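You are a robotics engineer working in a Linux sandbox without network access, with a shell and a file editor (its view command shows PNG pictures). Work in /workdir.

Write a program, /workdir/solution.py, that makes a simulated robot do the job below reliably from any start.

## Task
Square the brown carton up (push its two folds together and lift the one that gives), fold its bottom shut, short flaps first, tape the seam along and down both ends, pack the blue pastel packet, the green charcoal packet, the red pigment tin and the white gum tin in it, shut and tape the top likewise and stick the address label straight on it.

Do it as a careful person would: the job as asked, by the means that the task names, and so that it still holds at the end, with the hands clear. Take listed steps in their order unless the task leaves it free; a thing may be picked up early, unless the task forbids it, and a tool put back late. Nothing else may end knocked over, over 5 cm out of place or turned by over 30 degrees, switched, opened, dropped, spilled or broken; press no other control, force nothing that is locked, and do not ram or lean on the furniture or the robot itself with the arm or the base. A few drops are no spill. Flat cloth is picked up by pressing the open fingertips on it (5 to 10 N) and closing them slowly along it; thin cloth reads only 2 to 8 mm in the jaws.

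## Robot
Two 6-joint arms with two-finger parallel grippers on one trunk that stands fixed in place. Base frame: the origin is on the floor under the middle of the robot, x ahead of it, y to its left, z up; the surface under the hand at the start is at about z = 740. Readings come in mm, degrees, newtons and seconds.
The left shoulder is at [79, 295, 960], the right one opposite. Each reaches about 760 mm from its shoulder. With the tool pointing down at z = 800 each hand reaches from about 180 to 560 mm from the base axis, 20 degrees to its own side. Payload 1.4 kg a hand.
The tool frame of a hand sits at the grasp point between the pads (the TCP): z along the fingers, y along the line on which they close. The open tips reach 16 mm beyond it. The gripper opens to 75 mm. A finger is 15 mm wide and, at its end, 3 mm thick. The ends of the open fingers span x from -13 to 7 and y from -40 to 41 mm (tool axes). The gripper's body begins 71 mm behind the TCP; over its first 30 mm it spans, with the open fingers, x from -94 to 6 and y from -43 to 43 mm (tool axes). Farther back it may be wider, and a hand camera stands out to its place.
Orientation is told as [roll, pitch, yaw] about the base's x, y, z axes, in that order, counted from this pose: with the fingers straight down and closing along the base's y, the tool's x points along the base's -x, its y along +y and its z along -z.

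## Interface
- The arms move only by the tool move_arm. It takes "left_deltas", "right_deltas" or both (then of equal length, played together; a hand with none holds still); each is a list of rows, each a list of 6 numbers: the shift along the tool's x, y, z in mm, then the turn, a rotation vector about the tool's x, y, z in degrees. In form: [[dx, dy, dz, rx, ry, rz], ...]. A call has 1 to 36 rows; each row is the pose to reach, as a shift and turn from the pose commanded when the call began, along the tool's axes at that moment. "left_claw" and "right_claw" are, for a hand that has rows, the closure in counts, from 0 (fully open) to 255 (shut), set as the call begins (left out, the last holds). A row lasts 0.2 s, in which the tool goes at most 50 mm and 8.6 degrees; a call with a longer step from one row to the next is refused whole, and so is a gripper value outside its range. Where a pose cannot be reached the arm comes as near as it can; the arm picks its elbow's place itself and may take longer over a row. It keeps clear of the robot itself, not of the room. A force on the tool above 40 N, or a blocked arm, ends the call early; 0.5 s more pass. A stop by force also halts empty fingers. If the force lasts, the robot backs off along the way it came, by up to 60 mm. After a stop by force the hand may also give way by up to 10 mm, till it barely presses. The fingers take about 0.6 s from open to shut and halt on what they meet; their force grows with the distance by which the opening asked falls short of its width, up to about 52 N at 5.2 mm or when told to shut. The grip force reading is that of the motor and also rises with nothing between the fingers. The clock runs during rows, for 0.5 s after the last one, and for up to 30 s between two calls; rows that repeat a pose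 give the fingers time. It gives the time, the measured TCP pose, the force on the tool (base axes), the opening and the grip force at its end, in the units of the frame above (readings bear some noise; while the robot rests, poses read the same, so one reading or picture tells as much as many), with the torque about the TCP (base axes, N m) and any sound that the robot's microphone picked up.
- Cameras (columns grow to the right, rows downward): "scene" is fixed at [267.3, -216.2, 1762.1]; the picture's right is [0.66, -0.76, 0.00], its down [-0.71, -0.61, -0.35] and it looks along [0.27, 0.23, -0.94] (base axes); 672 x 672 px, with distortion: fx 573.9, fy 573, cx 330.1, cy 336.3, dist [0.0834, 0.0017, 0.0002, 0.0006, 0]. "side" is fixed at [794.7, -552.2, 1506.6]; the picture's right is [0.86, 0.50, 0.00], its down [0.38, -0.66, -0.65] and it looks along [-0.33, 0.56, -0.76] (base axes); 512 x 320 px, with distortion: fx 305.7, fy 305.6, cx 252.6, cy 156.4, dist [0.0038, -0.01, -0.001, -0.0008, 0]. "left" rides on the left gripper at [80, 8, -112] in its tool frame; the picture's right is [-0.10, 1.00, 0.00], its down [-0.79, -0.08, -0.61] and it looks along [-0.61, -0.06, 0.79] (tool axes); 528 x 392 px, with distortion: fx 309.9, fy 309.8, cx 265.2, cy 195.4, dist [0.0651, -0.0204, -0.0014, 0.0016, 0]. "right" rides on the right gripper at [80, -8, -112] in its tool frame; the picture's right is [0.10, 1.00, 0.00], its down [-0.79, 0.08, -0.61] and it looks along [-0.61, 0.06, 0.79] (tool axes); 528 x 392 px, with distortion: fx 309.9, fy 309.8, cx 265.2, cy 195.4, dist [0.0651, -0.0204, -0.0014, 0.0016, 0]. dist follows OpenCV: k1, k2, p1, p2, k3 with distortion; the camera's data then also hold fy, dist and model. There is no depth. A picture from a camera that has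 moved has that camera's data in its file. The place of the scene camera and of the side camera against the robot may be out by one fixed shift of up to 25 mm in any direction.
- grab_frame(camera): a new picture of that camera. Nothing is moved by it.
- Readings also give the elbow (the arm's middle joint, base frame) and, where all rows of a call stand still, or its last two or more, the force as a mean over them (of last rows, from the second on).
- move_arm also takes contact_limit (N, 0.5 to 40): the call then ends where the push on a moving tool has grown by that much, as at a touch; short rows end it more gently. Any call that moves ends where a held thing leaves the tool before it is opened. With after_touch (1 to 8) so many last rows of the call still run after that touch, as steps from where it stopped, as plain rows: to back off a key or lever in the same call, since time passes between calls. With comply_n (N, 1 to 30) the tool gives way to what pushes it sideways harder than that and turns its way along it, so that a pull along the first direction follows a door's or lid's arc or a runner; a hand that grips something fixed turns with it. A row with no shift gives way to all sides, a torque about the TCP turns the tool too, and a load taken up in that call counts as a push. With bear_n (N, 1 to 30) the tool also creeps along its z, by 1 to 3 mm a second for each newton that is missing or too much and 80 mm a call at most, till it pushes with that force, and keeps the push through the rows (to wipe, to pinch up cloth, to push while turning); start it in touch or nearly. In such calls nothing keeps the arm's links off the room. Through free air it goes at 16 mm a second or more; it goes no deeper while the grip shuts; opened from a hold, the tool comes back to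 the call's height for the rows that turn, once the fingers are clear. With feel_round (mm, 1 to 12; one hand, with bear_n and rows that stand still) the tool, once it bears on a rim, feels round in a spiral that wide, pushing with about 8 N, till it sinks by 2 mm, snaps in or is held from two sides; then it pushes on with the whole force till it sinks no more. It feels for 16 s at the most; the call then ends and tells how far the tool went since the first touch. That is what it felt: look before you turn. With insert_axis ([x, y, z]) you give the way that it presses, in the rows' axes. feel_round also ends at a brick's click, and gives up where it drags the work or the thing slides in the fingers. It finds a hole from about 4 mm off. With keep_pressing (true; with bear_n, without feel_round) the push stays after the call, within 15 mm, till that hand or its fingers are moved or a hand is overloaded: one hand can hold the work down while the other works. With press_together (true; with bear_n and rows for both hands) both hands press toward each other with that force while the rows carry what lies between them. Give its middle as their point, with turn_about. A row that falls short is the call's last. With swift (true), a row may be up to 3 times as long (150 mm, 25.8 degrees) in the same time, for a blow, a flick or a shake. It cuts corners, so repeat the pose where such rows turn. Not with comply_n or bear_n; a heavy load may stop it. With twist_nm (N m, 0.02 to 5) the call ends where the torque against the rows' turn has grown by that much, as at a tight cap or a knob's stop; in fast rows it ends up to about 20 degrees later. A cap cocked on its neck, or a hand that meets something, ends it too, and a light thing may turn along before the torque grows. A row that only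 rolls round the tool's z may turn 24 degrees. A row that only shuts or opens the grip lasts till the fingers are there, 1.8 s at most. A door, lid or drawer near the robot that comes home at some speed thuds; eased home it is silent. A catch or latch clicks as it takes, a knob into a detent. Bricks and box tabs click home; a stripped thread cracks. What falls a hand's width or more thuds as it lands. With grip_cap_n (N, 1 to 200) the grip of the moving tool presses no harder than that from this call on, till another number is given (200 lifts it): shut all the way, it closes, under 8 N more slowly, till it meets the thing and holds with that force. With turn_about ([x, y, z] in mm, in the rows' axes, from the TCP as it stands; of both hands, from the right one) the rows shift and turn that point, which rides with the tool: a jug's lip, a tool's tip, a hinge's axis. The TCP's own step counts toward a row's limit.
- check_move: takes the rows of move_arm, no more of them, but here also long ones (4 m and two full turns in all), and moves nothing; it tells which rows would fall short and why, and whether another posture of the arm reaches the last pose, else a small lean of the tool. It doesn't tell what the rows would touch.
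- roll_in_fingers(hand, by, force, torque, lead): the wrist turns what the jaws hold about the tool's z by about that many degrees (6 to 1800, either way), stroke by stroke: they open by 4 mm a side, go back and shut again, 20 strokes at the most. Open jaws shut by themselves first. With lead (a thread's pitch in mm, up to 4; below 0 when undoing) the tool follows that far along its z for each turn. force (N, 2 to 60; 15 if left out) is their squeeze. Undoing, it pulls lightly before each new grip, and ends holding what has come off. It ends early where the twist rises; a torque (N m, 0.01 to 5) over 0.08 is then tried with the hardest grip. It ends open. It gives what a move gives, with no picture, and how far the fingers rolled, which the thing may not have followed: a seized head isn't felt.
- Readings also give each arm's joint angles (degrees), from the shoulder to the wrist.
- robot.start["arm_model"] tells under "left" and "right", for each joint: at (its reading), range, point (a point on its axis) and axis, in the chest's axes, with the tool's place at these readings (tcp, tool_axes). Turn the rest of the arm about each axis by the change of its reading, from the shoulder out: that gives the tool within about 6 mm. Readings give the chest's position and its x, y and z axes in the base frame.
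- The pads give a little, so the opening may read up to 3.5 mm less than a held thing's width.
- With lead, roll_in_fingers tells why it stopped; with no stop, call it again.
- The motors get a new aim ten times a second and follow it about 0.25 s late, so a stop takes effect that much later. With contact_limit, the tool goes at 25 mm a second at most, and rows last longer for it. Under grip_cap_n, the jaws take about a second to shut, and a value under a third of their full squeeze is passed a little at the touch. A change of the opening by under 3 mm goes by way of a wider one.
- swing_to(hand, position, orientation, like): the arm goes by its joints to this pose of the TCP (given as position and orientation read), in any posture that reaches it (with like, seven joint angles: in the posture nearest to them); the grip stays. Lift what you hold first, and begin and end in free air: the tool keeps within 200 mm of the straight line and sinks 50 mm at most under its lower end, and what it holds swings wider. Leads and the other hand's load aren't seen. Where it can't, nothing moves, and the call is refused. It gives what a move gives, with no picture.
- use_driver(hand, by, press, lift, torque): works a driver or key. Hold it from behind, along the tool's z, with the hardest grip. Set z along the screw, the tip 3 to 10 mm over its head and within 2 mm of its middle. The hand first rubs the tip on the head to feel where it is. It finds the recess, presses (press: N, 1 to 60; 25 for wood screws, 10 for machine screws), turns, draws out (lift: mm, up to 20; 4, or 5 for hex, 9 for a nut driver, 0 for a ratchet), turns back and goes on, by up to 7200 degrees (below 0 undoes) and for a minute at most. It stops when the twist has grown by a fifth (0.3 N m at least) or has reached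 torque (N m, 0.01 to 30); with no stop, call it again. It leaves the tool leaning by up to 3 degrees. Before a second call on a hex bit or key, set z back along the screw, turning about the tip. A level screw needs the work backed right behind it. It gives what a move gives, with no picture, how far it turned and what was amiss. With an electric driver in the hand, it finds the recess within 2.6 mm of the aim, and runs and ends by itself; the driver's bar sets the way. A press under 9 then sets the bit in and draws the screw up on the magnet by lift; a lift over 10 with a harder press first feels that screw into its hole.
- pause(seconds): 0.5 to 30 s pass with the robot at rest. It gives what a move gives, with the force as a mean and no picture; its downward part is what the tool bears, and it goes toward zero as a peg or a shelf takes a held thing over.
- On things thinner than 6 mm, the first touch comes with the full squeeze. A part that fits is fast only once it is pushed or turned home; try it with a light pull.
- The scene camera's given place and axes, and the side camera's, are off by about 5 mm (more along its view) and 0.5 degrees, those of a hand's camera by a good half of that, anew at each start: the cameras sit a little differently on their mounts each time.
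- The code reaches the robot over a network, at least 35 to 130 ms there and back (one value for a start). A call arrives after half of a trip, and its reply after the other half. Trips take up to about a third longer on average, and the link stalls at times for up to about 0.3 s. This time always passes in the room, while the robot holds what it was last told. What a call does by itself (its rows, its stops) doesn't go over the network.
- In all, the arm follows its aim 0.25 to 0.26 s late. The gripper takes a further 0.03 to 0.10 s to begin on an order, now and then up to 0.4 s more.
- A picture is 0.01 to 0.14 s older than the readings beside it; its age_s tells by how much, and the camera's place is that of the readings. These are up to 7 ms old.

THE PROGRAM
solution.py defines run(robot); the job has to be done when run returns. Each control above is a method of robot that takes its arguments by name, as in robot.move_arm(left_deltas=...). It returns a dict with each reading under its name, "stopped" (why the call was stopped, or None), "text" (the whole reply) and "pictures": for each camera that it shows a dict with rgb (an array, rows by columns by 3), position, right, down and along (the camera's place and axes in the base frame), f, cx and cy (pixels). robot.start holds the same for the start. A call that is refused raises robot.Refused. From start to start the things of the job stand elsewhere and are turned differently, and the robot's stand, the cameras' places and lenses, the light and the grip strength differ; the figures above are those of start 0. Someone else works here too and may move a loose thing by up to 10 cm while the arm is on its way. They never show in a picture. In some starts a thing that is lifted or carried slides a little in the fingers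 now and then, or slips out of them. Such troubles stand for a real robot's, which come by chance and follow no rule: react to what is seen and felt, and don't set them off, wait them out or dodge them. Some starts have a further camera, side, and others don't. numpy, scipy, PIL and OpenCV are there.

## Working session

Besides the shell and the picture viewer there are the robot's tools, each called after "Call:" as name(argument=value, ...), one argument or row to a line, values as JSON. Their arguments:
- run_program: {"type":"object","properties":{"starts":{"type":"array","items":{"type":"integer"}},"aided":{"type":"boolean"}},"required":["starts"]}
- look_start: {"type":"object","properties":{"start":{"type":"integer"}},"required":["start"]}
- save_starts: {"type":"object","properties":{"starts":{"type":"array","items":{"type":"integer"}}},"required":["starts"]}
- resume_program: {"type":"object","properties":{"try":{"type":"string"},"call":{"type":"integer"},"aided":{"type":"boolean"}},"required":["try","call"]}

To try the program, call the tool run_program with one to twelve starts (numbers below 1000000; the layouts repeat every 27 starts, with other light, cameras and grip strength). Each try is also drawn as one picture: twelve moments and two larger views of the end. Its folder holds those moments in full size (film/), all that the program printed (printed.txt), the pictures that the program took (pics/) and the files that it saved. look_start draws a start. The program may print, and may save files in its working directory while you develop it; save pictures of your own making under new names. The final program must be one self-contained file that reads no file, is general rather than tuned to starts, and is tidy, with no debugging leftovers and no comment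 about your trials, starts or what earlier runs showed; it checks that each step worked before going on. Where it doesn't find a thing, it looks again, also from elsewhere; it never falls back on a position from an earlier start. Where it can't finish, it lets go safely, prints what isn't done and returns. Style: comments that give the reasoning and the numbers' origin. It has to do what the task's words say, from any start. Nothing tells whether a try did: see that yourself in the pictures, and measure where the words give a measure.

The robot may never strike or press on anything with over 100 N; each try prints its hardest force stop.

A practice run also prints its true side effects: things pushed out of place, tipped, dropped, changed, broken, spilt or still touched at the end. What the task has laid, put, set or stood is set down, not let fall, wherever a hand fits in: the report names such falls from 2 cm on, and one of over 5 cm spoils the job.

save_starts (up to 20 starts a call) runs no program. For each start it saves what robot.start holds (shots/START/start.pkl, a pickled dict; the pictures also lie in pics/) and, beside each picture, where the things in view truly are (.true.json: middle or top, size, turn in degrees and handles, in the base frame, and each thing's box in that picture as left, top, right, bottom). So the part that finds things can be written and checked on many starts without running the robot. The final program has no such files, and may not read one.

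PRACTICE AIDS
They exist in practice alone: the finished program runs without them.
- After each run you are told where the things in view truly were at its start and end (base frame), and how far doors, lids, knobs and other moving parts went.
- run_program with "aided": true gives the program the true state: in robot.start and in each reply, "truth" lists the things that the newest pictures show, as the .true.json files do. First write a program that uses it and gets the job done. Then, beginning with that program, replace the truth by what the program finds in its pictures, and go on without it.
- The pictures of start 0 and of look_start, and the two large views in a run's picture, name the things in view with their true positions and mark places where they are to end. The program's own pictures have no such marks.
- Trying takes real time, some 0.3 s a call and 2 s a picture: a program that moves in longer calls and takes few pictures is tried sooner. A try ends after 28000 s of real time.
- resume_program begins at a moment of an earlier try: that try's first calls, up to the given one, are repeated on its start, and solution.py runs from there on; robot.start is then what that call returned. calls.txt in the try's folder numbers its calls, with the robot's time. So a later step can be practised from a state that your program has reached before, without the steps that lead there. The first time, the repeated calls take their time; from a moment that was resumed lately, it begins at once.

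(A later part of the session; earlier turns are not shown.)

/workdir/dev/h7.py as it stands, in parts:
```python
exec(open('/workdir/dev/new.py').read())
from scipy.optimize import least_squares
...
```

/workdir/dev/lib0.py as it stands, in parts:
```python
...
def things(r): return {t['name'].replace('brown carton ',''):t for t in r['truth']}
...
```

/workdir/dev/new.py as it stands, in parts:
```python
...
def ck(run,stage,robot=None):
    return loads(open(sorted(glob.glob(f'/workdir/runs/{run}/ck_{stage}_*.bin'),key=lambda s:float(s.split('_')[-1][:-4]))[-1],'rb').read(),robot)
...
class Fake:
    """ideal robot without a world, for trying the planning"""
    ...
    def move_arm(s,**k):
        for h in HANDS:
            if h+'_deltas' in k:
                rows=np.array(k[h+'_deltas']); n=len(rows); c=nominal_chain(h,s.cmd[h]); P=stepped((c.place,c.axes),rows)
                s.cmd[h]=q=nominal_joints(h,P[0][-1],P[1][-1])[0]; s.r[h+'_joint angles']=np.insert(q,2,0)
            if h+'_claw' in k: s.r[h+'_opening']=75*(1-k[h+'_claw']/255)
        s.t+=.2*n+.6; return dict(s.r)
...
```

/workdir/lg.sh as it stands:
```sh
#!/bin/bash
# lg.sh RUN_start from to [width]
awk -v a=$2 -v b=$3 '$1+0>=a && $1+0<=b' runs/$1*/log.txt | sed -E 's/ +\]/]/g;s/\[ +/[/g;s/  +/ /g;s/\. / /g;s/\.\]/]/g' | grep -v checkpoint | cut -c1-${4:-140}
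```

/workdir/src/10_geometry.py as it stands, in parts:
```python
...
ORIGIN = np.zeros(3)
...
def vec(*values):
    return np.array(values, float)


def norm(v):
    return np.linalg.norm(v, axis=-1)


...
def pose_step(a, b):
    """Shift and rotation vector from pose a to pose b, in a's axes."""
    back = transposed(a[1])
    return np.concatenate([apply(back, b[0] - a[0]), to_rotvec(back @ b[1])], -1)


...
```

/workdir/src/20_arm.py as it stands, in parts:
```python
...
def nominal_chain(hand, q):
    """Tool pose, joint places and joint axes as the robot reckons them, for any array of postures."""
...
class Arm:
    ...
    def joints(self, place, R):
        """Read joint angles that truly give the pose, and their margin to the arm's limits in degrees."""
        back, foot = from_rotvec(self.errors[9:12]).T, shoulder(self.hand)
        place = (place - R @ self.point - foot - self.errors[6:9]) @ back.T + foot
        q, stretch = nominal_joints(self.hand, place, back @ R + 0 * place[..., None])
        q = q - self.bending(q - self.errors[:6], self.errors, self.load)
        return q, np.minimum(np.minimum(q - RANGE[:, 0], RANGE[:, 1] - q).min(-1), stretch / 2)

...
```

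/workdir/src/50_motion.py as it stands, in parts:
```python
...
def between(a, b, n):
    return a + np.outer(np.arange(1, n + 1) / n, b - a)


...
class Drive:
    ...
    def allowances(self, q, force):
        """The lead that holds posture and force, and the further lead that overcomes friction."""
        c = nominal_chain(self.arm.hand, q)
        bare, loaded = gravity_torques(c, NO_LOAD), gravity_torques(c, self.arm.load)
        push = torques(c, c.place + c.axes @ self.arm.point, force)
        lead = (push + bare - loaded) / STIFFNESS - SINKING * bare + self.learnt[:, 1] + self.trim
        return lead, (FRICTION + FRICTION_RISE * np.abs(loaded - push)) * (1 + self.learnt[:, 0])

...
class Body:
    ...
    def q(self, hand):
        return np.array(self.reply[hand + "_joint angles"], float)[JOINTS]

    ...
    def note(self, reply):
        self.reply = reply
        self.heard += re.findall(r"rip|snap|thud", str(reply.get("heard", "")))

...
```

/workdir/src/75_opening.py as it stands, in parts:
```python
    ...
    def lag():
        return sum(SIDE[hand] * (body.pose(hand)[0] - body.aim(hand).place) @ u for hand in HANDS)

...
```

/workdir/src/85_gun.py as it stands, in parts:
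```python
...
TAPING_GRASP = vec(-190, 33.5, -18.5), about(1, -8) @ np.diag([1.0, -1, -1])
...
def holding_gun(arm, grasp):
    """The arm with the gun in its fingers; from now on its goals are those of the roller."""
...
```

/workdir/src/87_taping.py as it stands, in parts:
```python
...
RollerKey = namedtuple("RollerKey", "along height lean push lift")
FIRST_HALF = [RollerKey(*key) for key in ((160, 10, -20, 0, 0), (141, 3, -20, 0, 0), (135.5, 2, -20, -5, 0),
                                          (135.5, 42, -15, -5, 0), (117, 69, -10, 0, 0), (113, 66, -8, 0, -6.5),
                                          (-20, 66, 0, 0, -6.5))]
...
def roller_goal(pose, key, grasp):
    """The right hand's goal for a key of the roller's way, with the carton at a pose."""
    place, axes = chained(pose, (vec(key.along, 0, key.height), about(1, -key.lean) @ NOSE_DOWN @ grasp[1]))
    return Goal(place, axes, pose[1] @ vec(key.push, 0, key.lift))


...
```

View /workdir/v/a.png

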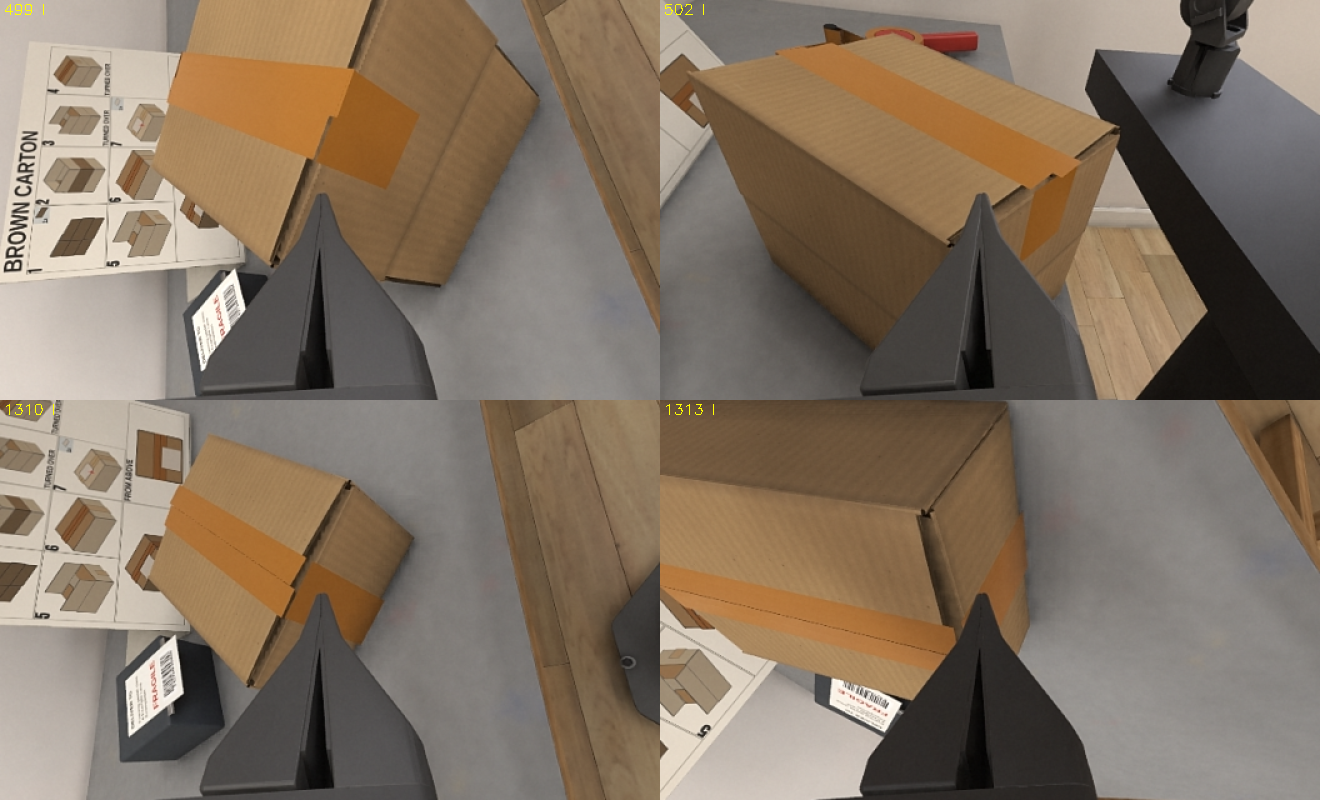

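```bash
cd /workdir; grep STOP runs/060_start12/log.txt | tail -2 | cut -c100-; awk '$1>1195 && $1<1222' runs/060_start12/moves.txt; echo; grep STOP runs/060_start14/log.txt | cut -c1-8,100-; ./lg.sh 060_start14 340 384;  awk '$1>345 && $1<384' runs/060_start14/moves.txt; cat src/85_gun.py
```

```text
red one [] [array([ 38.,  23.,   0., 109.,  12.,  89.,  -2.]), array([ -5.,  44.,   0.,  81., -26.,  36.,  13.])]
red one [] [array([ 38.,  22.,   0., 109.,  13.,  89.,  -2.]), array([ -4.,  41.,   0.,  88., -30.,  38.,  13.])]
1199.3 travel<tape_seam L 424,-2,926 e 0,1,-2 F 2,0,-4 ft 1,0,1 o 75;
1200.3 settle<tape_seam L 423,-6,928 e -1,-3,0 F 0,0,1 ft 4,-3,1 o 75;
1201.3 settle<tape_seam L 425,-1,928 e 1,2,0 F 0,1,1 ft 3,-4,1 o 75;
1202.3 settle<tape_seam L 422,-1,927 e -1,2,-1 F 0,1,0 ft -3,2,-1 o 75;
1204.7 tape_seam<tape_shut L 419,6,844 e -5,9,-4 F 2,-2,-18 ft 1,0,18 o 74;
1207.3 tape_seam<tape_shut R 594,-167,797 e -3,2,-7 F -1,-1,2 ft 0,1,-2 o 22;
1209.0 settle<tape_seam R 593,-166,804 e 0,0,0 F -1,0,-3 ft 0,0,-2 o 22;
1210.6 roll<tape_seam R 589,-156,802 e 6,-1,5 F 0,1,1 ft 8,-1,-5 o 22; L 421,4,850 e -3,7,2 F 3,-3,-20 ft -3,2,5 o 75;
1211.9 settle<roll R 581,-155,793 e -2,1,-4 F -1,0,-1 ft -1,0,-2 o 22;
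1213.6 settle<roll R 577,-154,793 e 0,0,0 F -1,0,-2 ft 1,0,-3 o 22;
1215.2 roll<tape_seam R 578,-145,804 e -2,7,8 F -4,4,0 ft 11,-4,-5 o 22; L 424,2,855 e 0,5,7 F 5,-5,-20 ft -2,2,4 o 75;
1217.2 roll<tape_seam R 577,-141,843 e 0,9,7 F -3,2,-3 ft 9,-3,-5 o 22; L 427,0,859 e 3,2,11 F 5,-5,-21 ft -4,2,4 o 75;
1218.9 roll<tape_seam R 571,-138,871 e 10,-3,8 F -1,0,-2 ft 6,1,-3 o 22; L 426,-1,859 e 2,2,11 F 4,-3,-22 ft -2,0,3 o 75;
1220.0 settle<roll R 568,-139,866 e 7,-4,3 F -2,0,-1 ft -2,0,-1 o 22;
1221.0 settle<roll R 561,-132,868 e 0,3,5 F 0,1,-2 ft -7,0,-4 o 22;

220.4 STrm can't take that pose from this posture; short by 0.0 mm and 5.0 degrees)")] [array([-50., -12.,   0.,  95.,  54.,  91.,  -1.]), array([ 33.,  35.,   0.,  54.,  74.,  96., -56.])]
381.6 STred one [] [array([ 10.,   6.,   0.,  89.,  75.,  65., -35.]), array([-5., 27.,  0., 56., 18., 35., -2.])]
383.3 STed one [] [array([ 10.,   6.,   0.,  89.,  75.,  65., -35.]), array([-5., 26.,  0., 56., 16., 35., -2.])]
424.4 STred one [] [array([-50., -12.,   0.,  96.,  54.,  91.,   1.]), array([-5., 27.,  0., 57., 17., 35., -2.])]
466.4 STred one [] [array([-50., -12.,   0.,  95.,  56.,  90.,  -1.]), array([-6., 27.,  0., 57., 17., 35., -2.])]
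348.9 > put_gun
358.6 fit 1 share 0.81 [616.6 -562.4 769] 30.5 moved [0 2.1 0] 
358.6 > take_gun
364.3 fit 1 share 0.75 [615.4 -565.9 769] 30.2 moved [-1.2 -3.4 0] 
381.6 STOP stopped in row 27 (right hand): the arm was blocked; the commanded pose is now the measured one [] [array([10., 6., 0., 89., 75.,
381.6 > recover
383.3 STOP stopped in row 3 (right hand): the arm was blocked; the commanded pose is now the measured one [] [array([10., 6., 0., 89., 75., 
383.3 ! recover a move was stopped: stopped in row 3 (right hand): the arm was blocked; the commanded pose is now the measured one
383.3 > recover
345.5 grip<take_gun R 395,-568,750 e 0,-1,-1 F -1,-1,-6 ft 0,1,3 o 22;
347.3 take_gun<shift_gun R 621,-563,783 e 1,-2,0 F -1,0,0 ft 0,0,-7 o 22;
348.9 carry_low<shift_gun R 620,-577,787 e 3,-13,2 F -3,2,2 ft -5,5,-4 o 22;
349.9 put_gun<shift_gun R 612,-566,777 e -5,-1,-5 F 0,1,1 ft -1,1,-2 o 22;
350.9 settle<put_gun R 619,-570,786 e 3,-5,3 F 1,1,-1 ft -7,6,-3 o 22;
351.8 settle<put_gun R 614,-564,780 e -2,1,-3 F 1,1,-1 ft 1,0,-3 o 22;
352.8 settle<put_gun R 616,-561,783 e -1,3,0 F 1,0,1 ft 4,-5,-6 o 22;
354.2 put_gun<shift_gun R 615,-560,766 e -1,4,-3 F 1,0,0 ft -2,0,-2 o 22;
355.4 put_gun<shift_gun R 408,-645,749 e 0,1,-3 F 1,0,-4 ft -4,1,1 o 22;
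356.8 grip<put_gun R 408,-644,747 e -1,2,-5 F 1,0,-4 ft -2,1,0 o 62;
358.6 put_gun<shift_gun R 413,-645,826 e 4,1,3 F 0,1,3 ft 0,-1,-2 o 62;
364.3 travel<take_gun R 437,-627,822 e 1,3,1 F -1,-1,3 ft 5,-6,0 o 62;
365.5 take_gun<fetch_gun R 433,-628,794 e -1,5,-2 F 0,-1,0 ft 0,0,2 o 62;
366.5 settle<take_gun R 433,-635,793 e -1,-2,-2 F -1,-1,0 ft -4,5,1 o 62;
367.5 settle<take_gun R 438,-635,797 e 4,-2,1 F 0,1,0 ft -3,3,0 o 62;
368.5 settle<take_gun R 431,-631,793 e -3,2,-2 F 0,0,-1 ft 1,1,2 o 62;
370.1 take_gun<fetch_gun R 433,-631,752 e -1,1,1 F 1,0,-2 ft 1,0,2 o 62;
371.9 grip<take_gun R 434,-631,751 e -1,1,1 F 1,0,-1 ft 0,2,3 o 22;
373.5 take_gun<fetch_gun R 619,-567,791 e 4,-1,8 F 0,0,0 ft -1,0,-6 o 22;
375.1 fetch_gun<tape_seam R 621,-569,848 e 6,-4,9 F 0,0,0 ft 0,0,-6 o 22;
381.6 travel<tape_seam R 555,-176,1007 e 0,0,0 F -1,0,-4 ft -1,0,-4 o 22;
383.3 draw_back<recover L 353,196,1010 e 0,0,0 F 0,0,0 ft 0,0,-1 o 0; R 558,-174,1015 e 0,0,0 F -1,0,-4 ft -2,0,-3 o 22;


# ---------------------------------------------------------------- handling the tape gun

# The gun's weight and its centre of gravity, and balls that cover its handle, roll and nose.
GUN_LOAD = 3.9, vec(-130, 48, 0)
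GUN_BALLS = vec(*[(x, 33.5, 0, 19) for x in (-280, -250, -220)],
                *[(-107 + 36 * c, 60.5 + 36 * s, z, 20) for c, s in zip(*cs(np.arange(0, 360, 45))) for z in (-8, 8)],
                *[(x, y, z, 15) for x, y in ((0, 0), (-25, 15), (-50, 10)) for z in (-14, 14)])
HANDLE, GUN_JAWS = 21, 62
# Poses of the fingertips on the handle, as near to the roll as they fit.  The wrist can only hold the gun nose down
# with the camera toward the nose; where the gun is kept, it can mostly only take it the other way round.
TAPING_GRASP = vec(-190, 33.5, -18.5), about(1, -8) @ np.diag([1.0, -1, -1])
SHIFTING_GRASPS = [(vec(-200 - max(0, 22 - lean), 33.5, -18), about(1, -lean) @ DOWN) for lean in range(0, 56, 5)]


def holding_gun(arm, grasp):
    """The arm with the gun in its fingers; from now on its goals are those of the roller."""
    place, axes = inverse(grasp)
    own = place + TIP, axes
    arm.point, arm.opening = own[0], HANDLE
    arm.load = GUN_LOAD[0], carried(own, GUN_LOAD[1])[0]
    arm.held = np.c_[carried(own, GUN_BALLS[:, :3]), GUN_BALLS[:, 3]]
    return arm


def gun_ease(scene, poses, grasp):
    """How well the empty right hand comes down to a grasp of the gun, lying at each of the poses."""
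    places, axes = chained(poses, grasp)
    return np.min([ease(scene.body.arms["right"], places + up * Z, axes, scene.room("gun"), GUN_JAWS) for up in (0, 70)], 0)


def take_gun(scene, grasp):
    body = scene.body
    place, axes = chained(scene.things["gun"].pose, grasp)
    body.travel({"right": Goal(place + 70 * Z, axes)}, scene.room(), {"right": GUN_JAWS})
    place, axes = scene.hover("gun", "right", grasp, 70)
    body.move({"right": Goal(place + 45 * Z, axes)}, rows=2)
    body.settle("right")
    body.move({"right": Goal(place)}, step=9)
    body.grip("right", 0, rows=5, grip_cap_n=200)
    gun = scene.things.pop("gun")
    scene.gun_home, scene.in_hand["right"] = scene.gun_home or gun.pose, Held("gun", gun, grasp, HANDLE)
    holding_gun(body.arms["right"], grasp)
    body.move({"right": Goal(gun.place + 14 * Z)}, step=5)
    scene.check_hold("right")


def put_gun(scene, pose):
    """Lower the gun from just above a pose on the table, and let it go."""
    body, axes = scene.body, pose[1] @ scene.in_hand["right"].grasp[1]
    body.move({"right": Goal(pose[0] + 14 * Z, axes)}, step=12)
    body.settle("right")
    body.move({"right": Goal(pose[0], axes)}, step=5)
    scene.check_hold("right")
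    body.arms["right"].empty()
    body.move({"right": body.aim("right")}, rows=3)
    body.grip("right", GUN_JAWS)
    scene.things[scene.in_hand.pop("right").name] = Thing(gun_parts, pose)
    body.move({"right": Goal(body.aim("right").place + 70 * Z)}, step=14)
    scene.confirm("gun", "right")


def put_gun_back(scene):
    """Lay the gun down again where it was taken from."""
    _, gun, grasp, _ = scene.in_hand["right"]
    scene.body.travel({"left": ASIDE, "right": Goal(gun.place + 70 * Z, gun.axes @ grasp[1])}, scene.room())
    put_gun(scene, gun.pose)


def shift_gun(scene, poses, merit):
    """Move the gun, barely clear of the table, to the best of the poses that one grasp serves."""
    here = scene.things["gun"].pose
    scores = [merit + gun_ease(scene, poses, grasp) + gun_ease(scene, (here[0][None], here[1][None]), grasp)
              for grasp in SHIFTING_GRASPS]
    g, k = best_of(scores, "move the gun")
    grasp, pose = SHIFTING_GRASPS[g], (poses[0][k], poses[1][k])
    take_gun(scene, grasp)
    scene.body.carry_low("right", Goal(pose[0], pose[1] @ grasp[1]), scene.room("gun"))
    put_gun(scene, pose)


def ready_gun(scene):
    """Lay the gun beside the carton's way, turned so that it can be taken for taping."""
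    middles, axes = on_table(*grid(np.arange(240, 600, 12.0), np.arange(-660, -300, 12.0), np.arange(0, 100, 6.0)))
    poses = middles - axes @ GUN_LOAD[1] + GUN_HEIGHT * Z, axes
    centres, radii = carried(poses, GUN_BALLS[:, :3]), GUN_BALLS[:, 3]
    from_things = (free_plan([corners_of(part) for part in scene.parts("gun")])(centres) - radii).min(-1)
    from_zones = (free_plan(carton_zones(scene))(centres) - radii).min(-1)
    # The handle may stick out over the table's edge.
    spare = np.min([(from_things - 20) / 20, (from_zones - 30) / 90, (middles[:, 0] - scene.edges[0] - 60) / 30], 0)
    able = np.flatnonzero(spare > 0)
    merit = 2 * spare[able].clip(max=1) + 2 * gun_ease(scene, (poses[0][able], axes[able]), TAPING_GRASP)
    merit -= norm(poses[0][able] - scene.things["gun"].place) / 400
    best = np.argsort(-merit)[:300]
    shift_gun(scene, (poses[0][able[best]], axes[able[best]]), merit[best])


def fetch_gun(scene):
    """Take the gun in the grasp for taping, and lift it."""
    for _ in range(3):
        place, axes = scene.things["gun"].pose
        if gun_ease(scene, (place[None], axes[None]), TAPING_GRASP)[0] > -0.7:
            take_gun(scene, TAPING_GRASP)
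            return scene.body.move({"right": Goal(scene.in_hand["right"].thing.place + 70 * Z)}, step=12)
        ready_gun(scene)
    raise GiveUp("the gun could not be laid ready")


def held_gun_parts(pads, slip):
    """The gun in the taping grasp with the TCP at a pose, after it has slid and turned between the pads."""
    pose = chained(stepped(pads, slip), inverse(chained(TAPING_GRASP, (-TIP, np.eye(3)))))
    return gun_parts(pose, ()) + gun_underside_parts(pose, ())


def true_grasp(scene):
    """How the gun sits in the fingers, as the left camera shows it: its weight may have turned it between the pads."""
    arm, views = scene.body.arms["right"], []
    pads = arm.chain(scene.body.q("right"))[:2]
    gun = Thing(held_gun_parts, pads, np.zeros(6))
    points = carried(gun.parts()[0].pose, vec((10, 0, 0), (-50, 0, 0), (-107, 110, 0), (-160, 40, 0), (-220, 33, 0)))
    for count in range(5):
        views.append(scene.look("left", points, distances=(260, 400), unlike=views))
        if count:
            found = scene.eyes.fit(gun, views, np.r_[np.zeros(6), 6, 2, 4, 2, 8, 1.5])
            if found.share > 0.5:
                return chained(inverse(found.parts()[0].pose), chained(pads, (TIP, np.eye(3))))
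    raise GiveUp("the gun was not seen in the fingers")
```

```bash
cd /workdir; cat src/20_arm.py src/35_things.py src/55_choosing.py
```

```text
# ---------------------------------------------------------------- the arms

HANDS = ("left", "right")
SIDE = {"left": -1, "right": 1}
# The six joints that move (the third reading is a dummy), their ranges, and the link lengths
# from robot.start["arm_model"].  The ranges of the first two are cut to keep the elbow off the trunk.
JOINTS = [0, 1, 3, 4, 5, 6]
RANGE = np.array([[-75, 110], [-38, 118], [2, 175], [-88, 88], [2, 178], [-118, 118]], float)
UPPER_ARM, FOREARM, FOREARM_CRANK, WRIST = 264.0, 252.25, 13.76, 74.0
FLANGE = vec(44, 0, 166.3)
DOWN = np.diag([-1.0, 1.0, -1.0])

Chain = namedtuple("Chain", "place axes points hinges")


def shoulder(hand):
    return vec(60, -300 * SIDE[hand], 960)


def nominal_chain(hand, q):
    """Tool pose, joint places and joint axes as the robot reckons them, for any array of postures."""
    s = SIDE[hand]
    q1, q2, q3, q4, q5, q6 = np.moveaxis(q, -1, 0)
    swing = rz(s * q1)
    out, across, up = np.moveaxis(swing, -1, 0)

    def link(length, angle):
        c, sn = cs(np.asarray(angle)[..., None])
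        return length * (sn * out + c * up)

    p1 = shoulder(hand) + 0 * out
    p2 = p1 + 20 * out
    p3 = p2 + link(UPPER_ARM, q2)
    p4 = p3 + link(FOREARM, q2 + q3 - FOREARM_CRANK)
    p5 = p4 + link(WRIST, q2 + q3 + q4)
    wrist = swing @ about(1, q2 + q3 + q4)
    R = wrist @ about(0, s * (q5 - 90)) @ rz(s * q6)
    return Chain(p5 + R @ FLANGE, R, np.stack([p1, p2, p3, p4, p5, p5], -2),
                 np.stack([s * up, across, across, across, s * wrist[..., 0], s * R[..., 2]], -2))


def nominal_joints(hand, place, R):
    """Joint angles for a tool pose, and by how many mm the arm could stretch further."""
    s = SIDE[hand]
    w = place - R @ FLANGE - shoulder(hand)
    swing = np.degrees(np.arctan2(w[..., 1], w[..., 0]))
    Q = rz(-swing) @ R
    pitch = wrap(np.degrees(np.arctan2(Q[..., 0, 2], Q[..., 2, 2])) - 120) + 120
    r = np.hypot(w[..., 0], w[..., 1]) - 20 - WRIST * cs(pitch)[1]
    z = w[..., 2] - WRIST * cs(pitch)[0]
    span = np.hypot(r, z)
    bend = np.arccos(np.clip((span ** 2 - UPPER_ARM ** 2 - FOREARM ** 2) / (2 * UPPER_ARM * FOREARM), -1, 1))
    q2 = np.degrees(np.arctan2(r, z) - np.arctan2(FOREARM * np.sin(bend), UPPER_ARM + FOREARM * np.cos(bend)))
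    q3 = np.degrees(bend) + FOREARM_CRANK
    q5 = 90 + s * np.degrees(np.arcsin(np.clip(-Q[..., 1, 2], -1, 1)))
    q6 = s * np.degrees(np.arctan2(Q[..., 1, 0], Q[..., 1, 1]))
    return np.stack([s * swing, q2, q3, pitch - q2 - q3, q5, q6], -1), UPPER_ARM + FOREARM - span


def torques(chain, point, force):
    """Joint torques in N m from a force at a point."""
    return (np.cross(chain.hinges, point[..., None, :] - chain.points) * np.asarray(force)[..., None, :]).sum(-1) / 1000


def gravity_torques(chain, load):
    """Torques from the arm's own weight (rough link weights in N) and from a load (weight, place in the tool)."""
    P = chain.points
    total = torques(chain, chain.place + chain.axes @ vec(-35, 0, -100), -7 * Z)
    total += torques(chain, chain.place + chain.axes @ load[1], -load[0] * Z)
    for k, weight in ((4, 4.6), (3, 8.5), (2, 12.0)):
        total += torques(chain, (P[..., k - 1, :] + P[..., k, :]) / 2, -weight * Z) * (np.arange(6) < k)
    return total


NO_LOAD, NOTHING = (0.0, ORIGIN), np.zeros((0, 4))
# Where the hand cameras are said to sit, in the tool's axes.
MOUNT = {"left": (vec(80, 7.8, -111.5), from_rotvec(vec(-28.47, -31.35, 91.73))),
         "right": (vec(80, -7.8, -111.5), from_rotvec(vec(-30.55, -27.72, 81.14)))}
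# The true hand lies off the read one.  The errors that explain this, to about 1 mm and 0.2 degrees:
# six joint offsets, shift and tilt of the arm's foot, shift and tilt of the camera, and the
# bending of joints 2 to 5 in degrees per N m.  Their usual values and spreads:
ERRORS = vec(0, 0, 0, 0, 0, 0, 0, 0, -3, 0, -0.8, 0, 0, 0, 0, 0, 0, 0, 0.06, 0.1, 0.2, 0.5)
ERROR_SPREAD = vec(1, 1, 1.2, 2.7, 2.7, 2.7, 11, 4, 4, 0.4, 0.5, 0.2, 1.8, 1.8, 1.8, 0.35, 0.35, 0.35,
                   0.05, 0.12, 0.3, 0.4)


def hand_balls(opening):
    """Balls (x, y, z, radius in the tool's axes) that cover the gripper and its camera, fingertips first."""
    # For each distance from the tip: the radius, and the places along the finger's breadth.
    rows = ((4, 3, (-3, 4)), (14, 4, (-15, -6, 3)), (28, 5, (-29, -13, 2)), (43, 8, (-42, -21, -1)),
            (59, 11, (-68, -36, -4)))
    fingers = [(x, s * (opening / 2 + r - 1), 16 - t, r) for t, r, xs in rows for x in xs for s in (-1, 1)]
    plate = [(x, y, -81, 20) for x in (-74, -44, -14) for y in (-23, 23)]
    corners = [(x, y, z, 7) for x in (-87, -1) for y in (-36, 36) for z in (-67, -94)]
    motor = [(-44, 0, z, 33) for z in (-125, -165)]
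    camera = [(15, 0, -122, 12), (45, 0, -122, 12), (82, 0, -120, 25)]
    return vec(*fingers, *plate, *corners, *motor, *camera)


TIP_BALLS = 10
TIP = vec(0, 0, 16)


class Arm:
    """One arm: its true geometry as far as it is known, and what it holds."""

    def __init__(self, hand):
        self.hand = hand
        self.errors = ERRORS.copy()
        self.opening = 75.0
        self.empty()

    def empty(self):
        self.point = TIP            # the point in the tool's axes that goals refer to
        self.load = NO_LOAD
        self.held = NOTHING         # balls that cover what it holds

    def bending(self, q, errors, load):
        torque = gravity_torques(nominal_chain(self.hand, q), load)
        give = np.concatenate([0 * errors[..., :1], errors[..., 18:], 0 * errors[..., :1]], -1)
        # The last joints also have a little play, taken up on the side to which gravity pulls.
        return errors[..., :6] + give * torque + vec(0, 0, 0, 0.05, 0.1, 0.2) * np.tanh(torque / 0.05)

    def chain(self, q, errors=None, load=None):
        """The true arm at the read joint angles q."""
        errors = self.errors if errors is None else errors
        c = nominal_chain(self.hand, q + self.bending(q, errors, load or self.load))
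        tilt, foot = from_rotvec(errors[..., 9:12]), shoulder(self.hand)
        shift = foot + errors[..., 6:9] - tilt @ foot
        return Chain(apply(tilt, c.place) + shift, tilt @ c.axes,
                     c.points @ transposed(tilt) + shift[..., None, :], c.hinges @ transposed(tilt))

    def pose(self, q):
        c = self.chain(q)
        return c.place + c.axes @ self.point, c.axes

    def camera(self, q, errors=None, load=None):
        errors = self.errors if errors is None else errors
        return stepped(chained(self.chain(q, errors, load), MOUNT[self.hand]), errors[..., 12:18])

    def joints(self, place, R):
        """Read joint angles that truly give the pose, and their margin to the arm's limits in degrees."""
        back, foot = from_rotvec(self.errors[9:12]).T, shoulder(self.hand)
        place = (place - R @ self.point - foot - self.errors[6:9]) @ back.T + foot
        q, stretch = nominal_joints(self.hand, place, back @ R + 0 * place[..., None])
        q = q - self.bending(q - self.errors[:6], self.errors, self.load)
        return q, np.minimum(np.minimum(q - RANGE[:, 0], RANGE[:, 1] - q).min(-1), stretch / 2)

    def balls(self, q, opening=None):
        """Centres and radii of balls that cover the hand, what it holds and the arm."""
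        c = self.chain(q)
        own = np.vstack([hand_balls(self.opening if opening is None else opening), self.held])
        P = c.points
        # The root of the upper arm is left out: it sits on the bench and can reach nothing else.
        links = [P[..., k, :] + t * (P[..., k + 1, :] - P[..., k, :])
                 for k, ts in ((1, (0.6, 0.8, 1)), (2, np.arange(1, 7) / 6), (3, (1,))) for t in ts]
        centres = np.concatenate([c.place[..., None, :] + own[:, :3] @ transposed(c.axes), np.stack(links, -2)], -2)
        return centres, np.r_[own[:, 3], np.full(len(links), 42.0)]


# The carton's own axes: x along the long walls, y from the front wall to the back wall, z from the
# bottom to the top.  The sizes are inner ones, as the walls hinge at their inner faces.
LENGTH, WIDTH, HEIGHT, BOARD, FLAP = 240.0, 170.0, 101.0, 3.5, 86.0
FLAT_CORNER = 2.0


def carton_side(length, hinge, slit):
    half = length / 2
    return (block(-half, half, -BOARD / 2, BOARD / 2, -hinge, hinge), hinge,
            block(slit - half, half - slit, -BOARD / 2, BOARD / 2, 0, FLAP))


# Front, right, back, left.  The short flaps hinge one board lower, so that the long ones lie on them.
SIDES = [carton_side(LENGTH, HEIGHT / 2, 4), carton_side(WIDTH, HEIGHT / 2 - BOARD, 3)] * 2
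CORNER, BOTTOM, TOP = 0, slice(1, 5), slice(5, 9)


def carton_parts(pose, shape):
    """shape: the angle between the front and left walls, then the folds of the bottom and the top flaps."""
    corner = shape[CORNER]
    end = WIDTH / 2 * vec(*cs(corner), 0)
    walls = ((-end, 0), (LENGTH / 2 * X, corner), (end, 180), (-LENGTH / 2 * X, 180 + corner))
    parts = []
    for (middle, angle), (wall, hinge, flap), bottom, top in zip(walls, SIDES, shape[BOTTOM], shape[TOP]):
        R = rz(angle)
        frame = chained(pose, (middle - BOARD / 2 * R[:, 1], R))
        parts += [Part(wall, frame, "brown"),
                  Part(flap, chained(frame, (-hinge * Z, about(0, bottom + 180))), "brown"),
                  Part(flap, chained(frame, (hinge * Z, about(0, -top))), "brown")]
    return parts


def lying_carton_parts(pose, shape):
    """The carton on its front wall.  The pose is that wall's middle on the table, x toward the right fold."""
    upright = chained(pose, (BOARD * Z, about(0, 90)))
    return carton_parts(chained(upright, (WIDTH / 2 * vec(*cs(shape[CORNER]), 0), np.eye(3))), shape)


def rigid(*pieces):
    """The build function of a thing made of fixed (shape, colour) pieces."""
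    return lambda pose, shape: [Part(piece, pose, colour) for piece, colour in pieces]


# The goods, each from the middle of its foot; x runs along a packet.
GOODS = {"blue packet": rigid((block(-50, 50, -27, 27, 0, 24), "blue")),
         "green packet": rigid((block(-55, 55, -17, 17, 0, 22), "green")),
         "red tin": rigid((drum(0, 0, 24, 0, 42), None), (drum(0, 0, 24, 35, 42), "red"),
                          (drum(0, 0, 19, 41.8, 42.2), "white")),
         "white tin": rigid((drum(0, 0, 21, 0, 36), "pale"), (drum(0, 0, 21, 35.6, 36), "white"))}
# The tape gun, from the middle of its roller: x from the handle to the nose, z up as it lies on its side.
gun_parts = rigid((block(-295, -168, 23, 44, -14.5, 14.5), "red"), (drum(-107, 60.5, 54, -24, 24), "orange"),
                  (drum(-107, 60.5, 37, 24, 24.4), "red"), (drum(-107, 60.5, 37, -24.4, -24), "red"),
                  (drum(0, 0, 11, 25, 25.4), "black"), (drum(0, 0, 11, -25.4, -25), "black"),
                  (block(-60, 12, -12, 30, -26, 26), None), (block(-185, -160, 40, 80, -29, -20), None))
GUN_HEIGHT = 29
# What shows only when the gun is held up: the steel plate on which it lies, and the tape round the roller.
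gun_underside_parts = rigid((Prism([(-183, 15), (0, -6), (4, 2), (-75, 77), (-183, 77)], -29, -26), "pale"),
                            (Prism([(-53, 60), (-10.5, -6.5), (-5, -11.5), (3, -12), (10, -7), (12, 2)], -24, 24), "orange"))
# The label from its middle, and the feeder from the middle of its foot; y runs from the label's free end.
LABEL = block(-38, 38, -57, 57, -0.3, 0.3)
label_parts = rigid((LABEL, "white"))
feeder_parts = rigid((block(-58, 58, -50, 58, 0, 74), "black"))
LABEL_ON_FEEDER = (vec(0, -26, 75), np.eye(3))
# The instruction card is found by a strip along its lower edge, from which it leans back by 30 degrees.
card_foot_parts = rigid((block(-210, 210, 0, 50, 0, 2), "white"))


def card_parts(pose, shape):
    return [Part(block(-215, 215, -3, 30, 0, 305), chained(pose, (ORIGIN, about(0, -30))), None)]


# ---------------------------------------------------------------- choosing postures

def cone(direction, spread, count=9000):
    """Orientations whose fingers point within so many degrees of a direction, and a liking that is -1 at the rim."""
    share, round_it, roll = np.random.default_rng(0).random((3, count))
    return axes_from(direction, vec(1, 2, 3)) @ rz(360 * round_it) @ about(0, spread * share ** 0.5) @ rz(360 * roll), -share


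def grid(*values):
    return [a.ravel() for a in np.meshgrid(*values, indexing="ij")]


def ease(arm, places, axes, room, opening=0, touching=False):
    """How well the arm takes poses: 0 at best, down to -2 near its limits or the room, and -inf beyond them."""
    q, margin = arm.joints(places, axes)
    able = margin > 1
    centres, radii = arm.balls(q[able], opening)
    # The hand is placed by its tip, so more clearance is wanted the farther a part is from that.
    wanted = np.minimum(1 + 0.06 * norm(centres - arm.pose(q[able])[0][:, None]), 12)
    spare = (room.gaps(centres, radii) / wanted)[:, touching * TIP_BALLS:].min(-1) - 1
    score = np.full(margin.shape, -np.inf)
    score[able] = np.where(spare > 0, np.minimum(margin[able] / 10, 1) + np.minimum(spare, 1) - 2, -np.inf)
    return score


def best_of(scores, what):
    if not np.isfinite(scores).any():
        raise GiveUp(f"no posture was found to {what}")
    return np.unravel_index(np.argmax(scores), np.shape(scores))


def steer(arm, places, rooms, cones):
    """Orientations, as steady as may be, in which the shut fingertips alone touch each of the places in turn."""
    layers = []
    for place, room, (choices, liking) in zip(places, rooms, cones):
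        score = ease(arm, place, choices, room, touching=True) + liking
        best_of(score, f"bring the {arm.hand} fingertips to {place.round()}")
        kept = np.argsort(-score)[:min(900, np.isfinite(score).sum())]
        # A turn of 10 degrees between two places, of the tool or of the wrist's joints, weighs as much as 0.3 of ease.
        marks = np.c_[2 * choices[kept].reshape(-1, 9), arm.joints(place, choices[kept])[0][:, 3:] / 45]
        total, source = score[kept], None
        if layers:
            before = layers[-1]
            steps = before[2][:, None] - cdist(before[1], marks, "sqeuclidean")
            total, source = total + steps.max(0), steps.argmax(0)
        layers.append((choices[kept], marks, total, source))
    k, way = np.argmax(layers[-1][2]), []
    for kept, _, _, source in layers[::-1]:
        way.insert(0, kept[k])
        k = None if source is None else source[k]
    return way


def fence(place, away):
    """A wall through the place that keeps a hand from going the given (level) way, where the other hand works."""
    return Part(block(0, 200, -150, 150, -500, 600), (place, rz(heading(away))), None)
```

```bash
cd /workdir; ls runs/060_start14/film; python - <<'E'
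import cv2,glob,numpy as np
f=sorted(glob.glob('/workdir/runs/060_start14/film/*'))
ims=[cv2.resize(cv2.imread(x),(660,495)) for x in f[-4:]]
cv2.imwrite('/workdir/v/a.png',np.vstack([np.hstack(ims[:2]),np.hstack(ims[2:])]))
E
./lg.sh 060_start14 383 500 | head -40; awk '$1>383' runs/060_start14/moves.txt | grep -n travel | tail
```

```text
00_0s.png
01_34s.png
02_58s.png
03_84s.png
04_108s.png
05_139s.png
06_170s.png
07_205s.png
08_259s.png
09_322s.png
10_390s.png
11_466s.png
383.3 STOP stopped in row 3 (right hand): the arm was blocked; the commanded pose is now the measured one [] [array([10., 6., 0., 89., 75., 
383.3 ! recover a move was stopped: stopped in row 3 (right hand): the arm was blocked; the commanded pose is now the measured one
383.3 > recover
388.9 agree left True [0 0 0 0.1 0 0] [-0.2 -0.1 0.2 -0.9 0.6 0.9]
389.7 agree right True [0 0 0 0.4 0 0.2] [0.1 -1.8 3.1 -3.8 -0.8 0.9]
396.1 > put_gun
405.4 fit 1 share 0.74 [615.4 -564.4 769] 30.6 moved [0.1 1.5 0] 
405.4 > take_gun
406.5 fit 1 share 0.70 [615.6 -562.9 769] 30.6 moved [0.2 1.5 0] 
424.4 STOP stopped in row 27 (right hand): the arm was blocked; the commanded pose is now the measured one [] [array([-50., -12., 0., 96., 5
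424.4 > recover
430.1 agree left True [-0.1 -0.6 0.5 -0.4 0.1 0.2] [0.5 0.4 0 -0.8 0.5 0.4]
430.9 agree right True [0 0 0 0 -0.2 0.3] [0.1 -1.8 2.9 -4.1 -0.6 1]
437.5 > put_gun
447.7 fit 1 share 0.78 [618.9 -560.8 769] 30.8 moved [3.3 2.1 0] 
447.7 > take_gun
448.9 fit 1 share 0.78 [620 -559.5 769] 30.9 moved [1 1.2 0] 
466.4 STOP stopped in row 27 (right hand): the arm was blocked; the commanded pose is now the measured one [] [array([-50., -12., 0., 95., 5
466.4 travel:1117 < tape_seam:2174 < tape_shut:2560 < attempt:2511 < stages:2705 < main:2708 < run:2632
5:396.1 travel<put_gun_back L 274,569,1087 e 2,5,1 F -1,-1,2 ft 1,3,3 o 15; R 612,-567,829 e -4,-1,-10 F 0,0,-1 ft -2,2,-4 o 22;
13:406.5 travel<take_gun R 436,-631,823 e 1,1,2 F 0,0,-3 ft -5,6,-1 o 62;
22:424.4 travel<tape_seam R 554,-176,1003 e 0,0,0 F -1,0,-4 ft -2,0,-4 o 22;
26:437.5 travel<put_gun_back L 270,561,1081 e -2,-4,-5 F 0,0,-1 ft -1,-2,-4 o 30; R 610,-563,828 e -5,0,-11 F 0,0,-1 ft -2,3,-4 o 22;
35:448.9 travel<take_gun R 438,-631,822 e -1,-2,1 F 1,0,-5 ft -5,5,0 o 62;
44:466.4 travel<tape_seam R 554,-177,1002 e 0,0,0 F -1,0,-4 ft -2,-1,-3 o 22;
```

View /workdir/v/a.png

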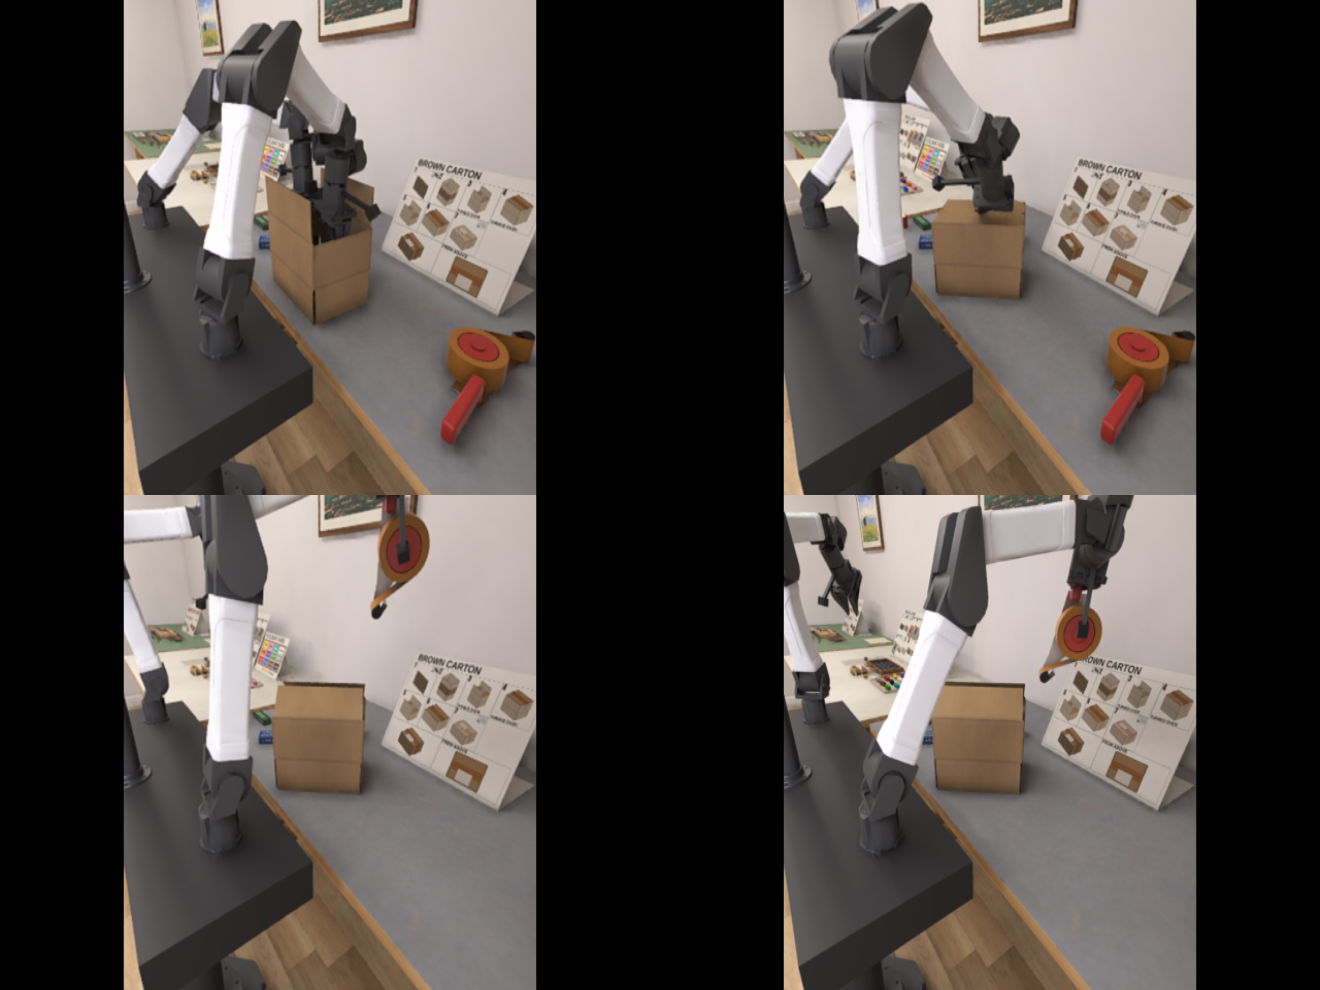

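```bash
cd /workdir; cat > dev/b1.py <<'E'
exec(open('/workdir/dev/new.py').read())
for k in (1,4,6,9,10,11,12,13,14,15):
  for st in ('05','10'):
    try: s=ck(f'060_start{k}',st,Fake(0))
    except Exception as e: continue
    d=s.body.drives['right']; arm=holding_gun(s.body.arms['right'],TAPING_GRASP)
    out=''
    for key in (RollerKey(170,130,-10,0,0),FIRST_HALF[0]):
        g=roller_goal(s.things['carton'].pose,key,TAPING_GRASP); q=arm.joints(*g[:2])[0]
        lead,fr=d.allowances(q,ORIGIN); a=nominal_chain('right',q)
        w=[pose_step(a,nominal_chain('right',q+lead+fr*np.array(sg))) for sg in np.array(np.meshgrid(*[[-1,1]]*6)).reshape(6,-1).T]
        b=pose_step(a,nominal_chain('right',q+lead))
        out+=' | lead %s fr %s  %.0f mm %.0f deg (max %.0f, %.0f)'%(lead.round(1),fr.round(1),norm(b[:3]),norm(b[3:]),norm(np.array(w)[:,:3]).max(),norm(np.array(w)[:,3:]).max()) if key.along==170 else ' | %.0f %.0f'%(norm(b[:3]),norm(b[3:]))
    print(k,st,re.sub(' +',' ',out))
E
python dev/b1.py; grep -l blocked runs/*/log.txt | head -30
```

```text
1 05  | lead [ 0. -1.9 -1.2 -3.8 -0.3 -0.2] fr [0.4 1.9 1.3 1.8 1.2 1.2] 37 mm 7 deg (max 71, 13) | 35 6
1 10  | lead [-0. -1.8 -1.6 -3.4 -0.2 -0.4] fr [0.4 1.8 1.2 1.8 1.3 1.3] 41 mm 7 deg (max 75, 13) | 38 6
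4 05  | lead [ 0. -1.7 -1.2 -2.9 -0.8 0.4] fr [0.4 1.5 1.1 1.9 1.3 1.3] 32 mm 6 deg (max 60, 11) | 30 5
4 10  | lead [ 0. -1.7 -1.2 -3.2 -0.7 0.5] fr [0.4 2.1 1.1 2. 1.4 1.3] 35 mm 6 deg (max 70, 12) | 33 5
6 05  | lead [ 0.1 -1.8 -1.1 -3.6 -0.8 -0.1] fr [0.4 1.6 0.9 1.9 1.4 1.4] 35 mm 7 deg (max 64, 13) | 33 6
6 10  | lead [ 0. -1.7 -1.6 -3. -0.7 0. ] fr [0.4 1.8 1.3 2.2 1.2 1.3] 37 mm 6 deg (max 72, 13) | 35 5
9 05  | lead [ 0.1 -1.7 -1.4 -3.3 -0.7 0.2] fr [0.4 1.9 1.3 1.8 1.2 0.9] 35 mm 6 deg (max 69, 12) | 33 5
9 10  | lead [ 0.1 -2. -1.5 -3.3 -0.5 -0. ] fr [0.4 1.9 1.6 2.2 1.2 1.1] 41 mm 7 deg (max 79, 14) | 38 6
10 05  | lead [-0.1 -1.8 -1.4 -3.2 -0.7 0.1] fr [0.4 1.9 1.3 1.7 1.2 0.9] 36 mm 6 deg (max 70, 12) | 34 5
10 10  | lead [-0.1 -1.9 -1.4 -3.7 -0.5 0.2] fr [0.5 2.4 1.4 2.3 1.2 1.1] 39 mm 7 deg (max 81, 14) | 37 6
11 05  | lead [ 0. -1.7 -1.3 -3.6 -0.4 -0.2] fr [0.4 1.8 1.2 1.8 1.3 1.2] 35 mm 7 deg (max 67, 13) | 33 6
11 10  | lead [ 0.1 -1.6 -1.8 -3.6 -0.5 -0.2] fr [0.4 1.7 1.3 1.5 1.1 1.2] 39 mm 7 deg (max 71, 13) | 37 6
12 05  | lead [ 0. -1.7 -1.1 -3.7 -0.5 0.1] fr [0.3 1.6 1. 2.4 1. 0.9] 34 mm 6 deg (max 65, 12) | 32 6
12 10  | lead [ 0.1 -1.9 -1.6 -3.8 -0.3 -0.1] fr [0.3 2.2 1.3 1.8 1.1 0.9] 42 mm 7 deg (max 80, 13) | 39 6
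13 05  | lead [ 0.2 -1.6 -1.3 -3.6 -0.5 0.3] fr [0.3 1.8 1.3 2. 1.3 1. ] 34 mm 6 deg (max 67, 12) | 32 5
13 10  | lead [ 0.2 -1.5 -1.4 -4.4 -0.1 0.2] fr [0.4 1.5 1.2 2.5 1.2 1. ] 39 mm 7 deg (max 70, 13) | 34 6
14 05  | lead [ 0. -1.8 -1.3 -3.7 -0.6 -0.1] fr [0.4 1.9 1.3 2. 1.3 1. ] 37 mm 7 deg (max 72, 13) | 34 6
15 05  | lead [-0. -1.9 -1.1 -3.8 -0.6 -0.1] fr [0.4 2.2 1.2 2.7 1.4 1. ] 37 mm 7 deg (max 77, 14) | 36 6
15 10  | lead [-0.1 -1.9 -1.6 -3.7 -0.4 -0.1] fr [0.4 2.1 1.4 2.5 1.4 1.1] 41 mm 7 deg (max 81, 14) | 39 6
runs/057_start4/log.txt
runs/060_start12/log.txt
runs/060_start14/log.txt
```

```bash
cd /workdir; grep -B3 -A1 blocked runs/057_start4/log.txt | cut -c1-260; awk '$2>373 && $2<385' runs/060_start14/calls.txt; cat build.py
```

```text
447.4 heard rip
449.1 heard rip
454.6 heard rip
481.8 STOP stopped in row 5 (right hand): the arm was blocked; the commanded pose is now the measured one [] [array([ 19.,  56.,   0.,  55.,  60.,  49., -23.]), array([ 68., -13.,   0., 132., -22., 122., -26.])]
481.8 > recover
210 373.5 s move_arm
211 375.1 s move_arm
212 381.6 s move_arm
213 383.3 s move_arm
214 384.4 s move_arm
"""build.py [dev/exp.py [TRY:STAGE ...]]  -> solution.py (with the dev harness if an experiment is named)"""
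import sys,glob,base64,zlib,os
src=''.join(open(f).read() for f in sorted(glob.glob('/workdir/src/*.py')))
if len(sys.argv)>1:
    res={}
    for a in sys.argv[2:]:
        run,stage=a.split(':'); 
        for d in glob.glob(f'/workdir/runs/{run}*'):
            f=glob.glob(f'{d}/ck_{stage}_*.bin')
            if not f: print(d,'no checkpoint'); continue
            f=sorted(f,key=lambda s:float(s.split('_')[-1][:-4]))[-1]
            t=float(f.split('_')[-1][:-4]); calls=[l.split() for l in open(d+'/calls.txt') if l.split() and l.split()[0].isdigit()]
            c=[c for c in calls if abs(float(c[1])-t)<.11]
            print('resume',os.path.basename(d),'call',c[-1][0] if c else None,'t',t)
            res[t]=base64.b64encode(open(f,'rb').read()).decode()
    src+='\nRESUME=%r\n'%res+open('/workdir/dev/harness.py').read()+open(sys.argv[1]).read()
open('/workdir/solution.py','w').write(src)
```

```bash
cd /workdir; cat > dev/x.py <<'E'
def main(scene):
    b=scene.body; print(b.robot.start['text'][:900]); holding_gun(b.arms['right'],TAPING_GRASP); d=b.drives['right']
    q0=b.q('right')
    def go(cmd,n,tag):
        way=between(d.sent,cmd,n); rows=pose_step(nominal_chain('right',d.sent),nominal_chain('right',way)); before=b.q('right')
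        b.note(b.robot.move_arm(right_deltas=rows.tolist())); lag=pose_step(nominal_chain('right',b.q('right')),nominal_chain('right',cmd))
        print(tag,n,'lag',cmd-b.q('right'),'%.0f mm %.1f deg'%(norm(lag[:3]),norm(lag[3:])),'moved',b.q('right')-before,(b.reply['stopped'] or '')[:60],np.round(b.reply['right_ft_force']))
        d.sent=b.q('right') if b.reply['stopped'] else cmd
    for k in range(1,9): go(q0+k*vec(0,-.6,-.4,-1,0,0),3,'creep')
    go(q0+vec(0,3,2,3,0,0),8,'down')
    for n in (4,10,25):
        go(q0+vec(0,-10,-3,-6,0,0),n,'up'); go(q0+vec(0,3,2,3,0,0),8,'down')
    for j in (1,2,3):
        go(q0-12*np.eye(6)[j],8,'joint%d'%j); go(q0+vec(0,3,2,3,0,0),8,'down')
E
python build.py dev/x.py
```

```text
(no output)
```

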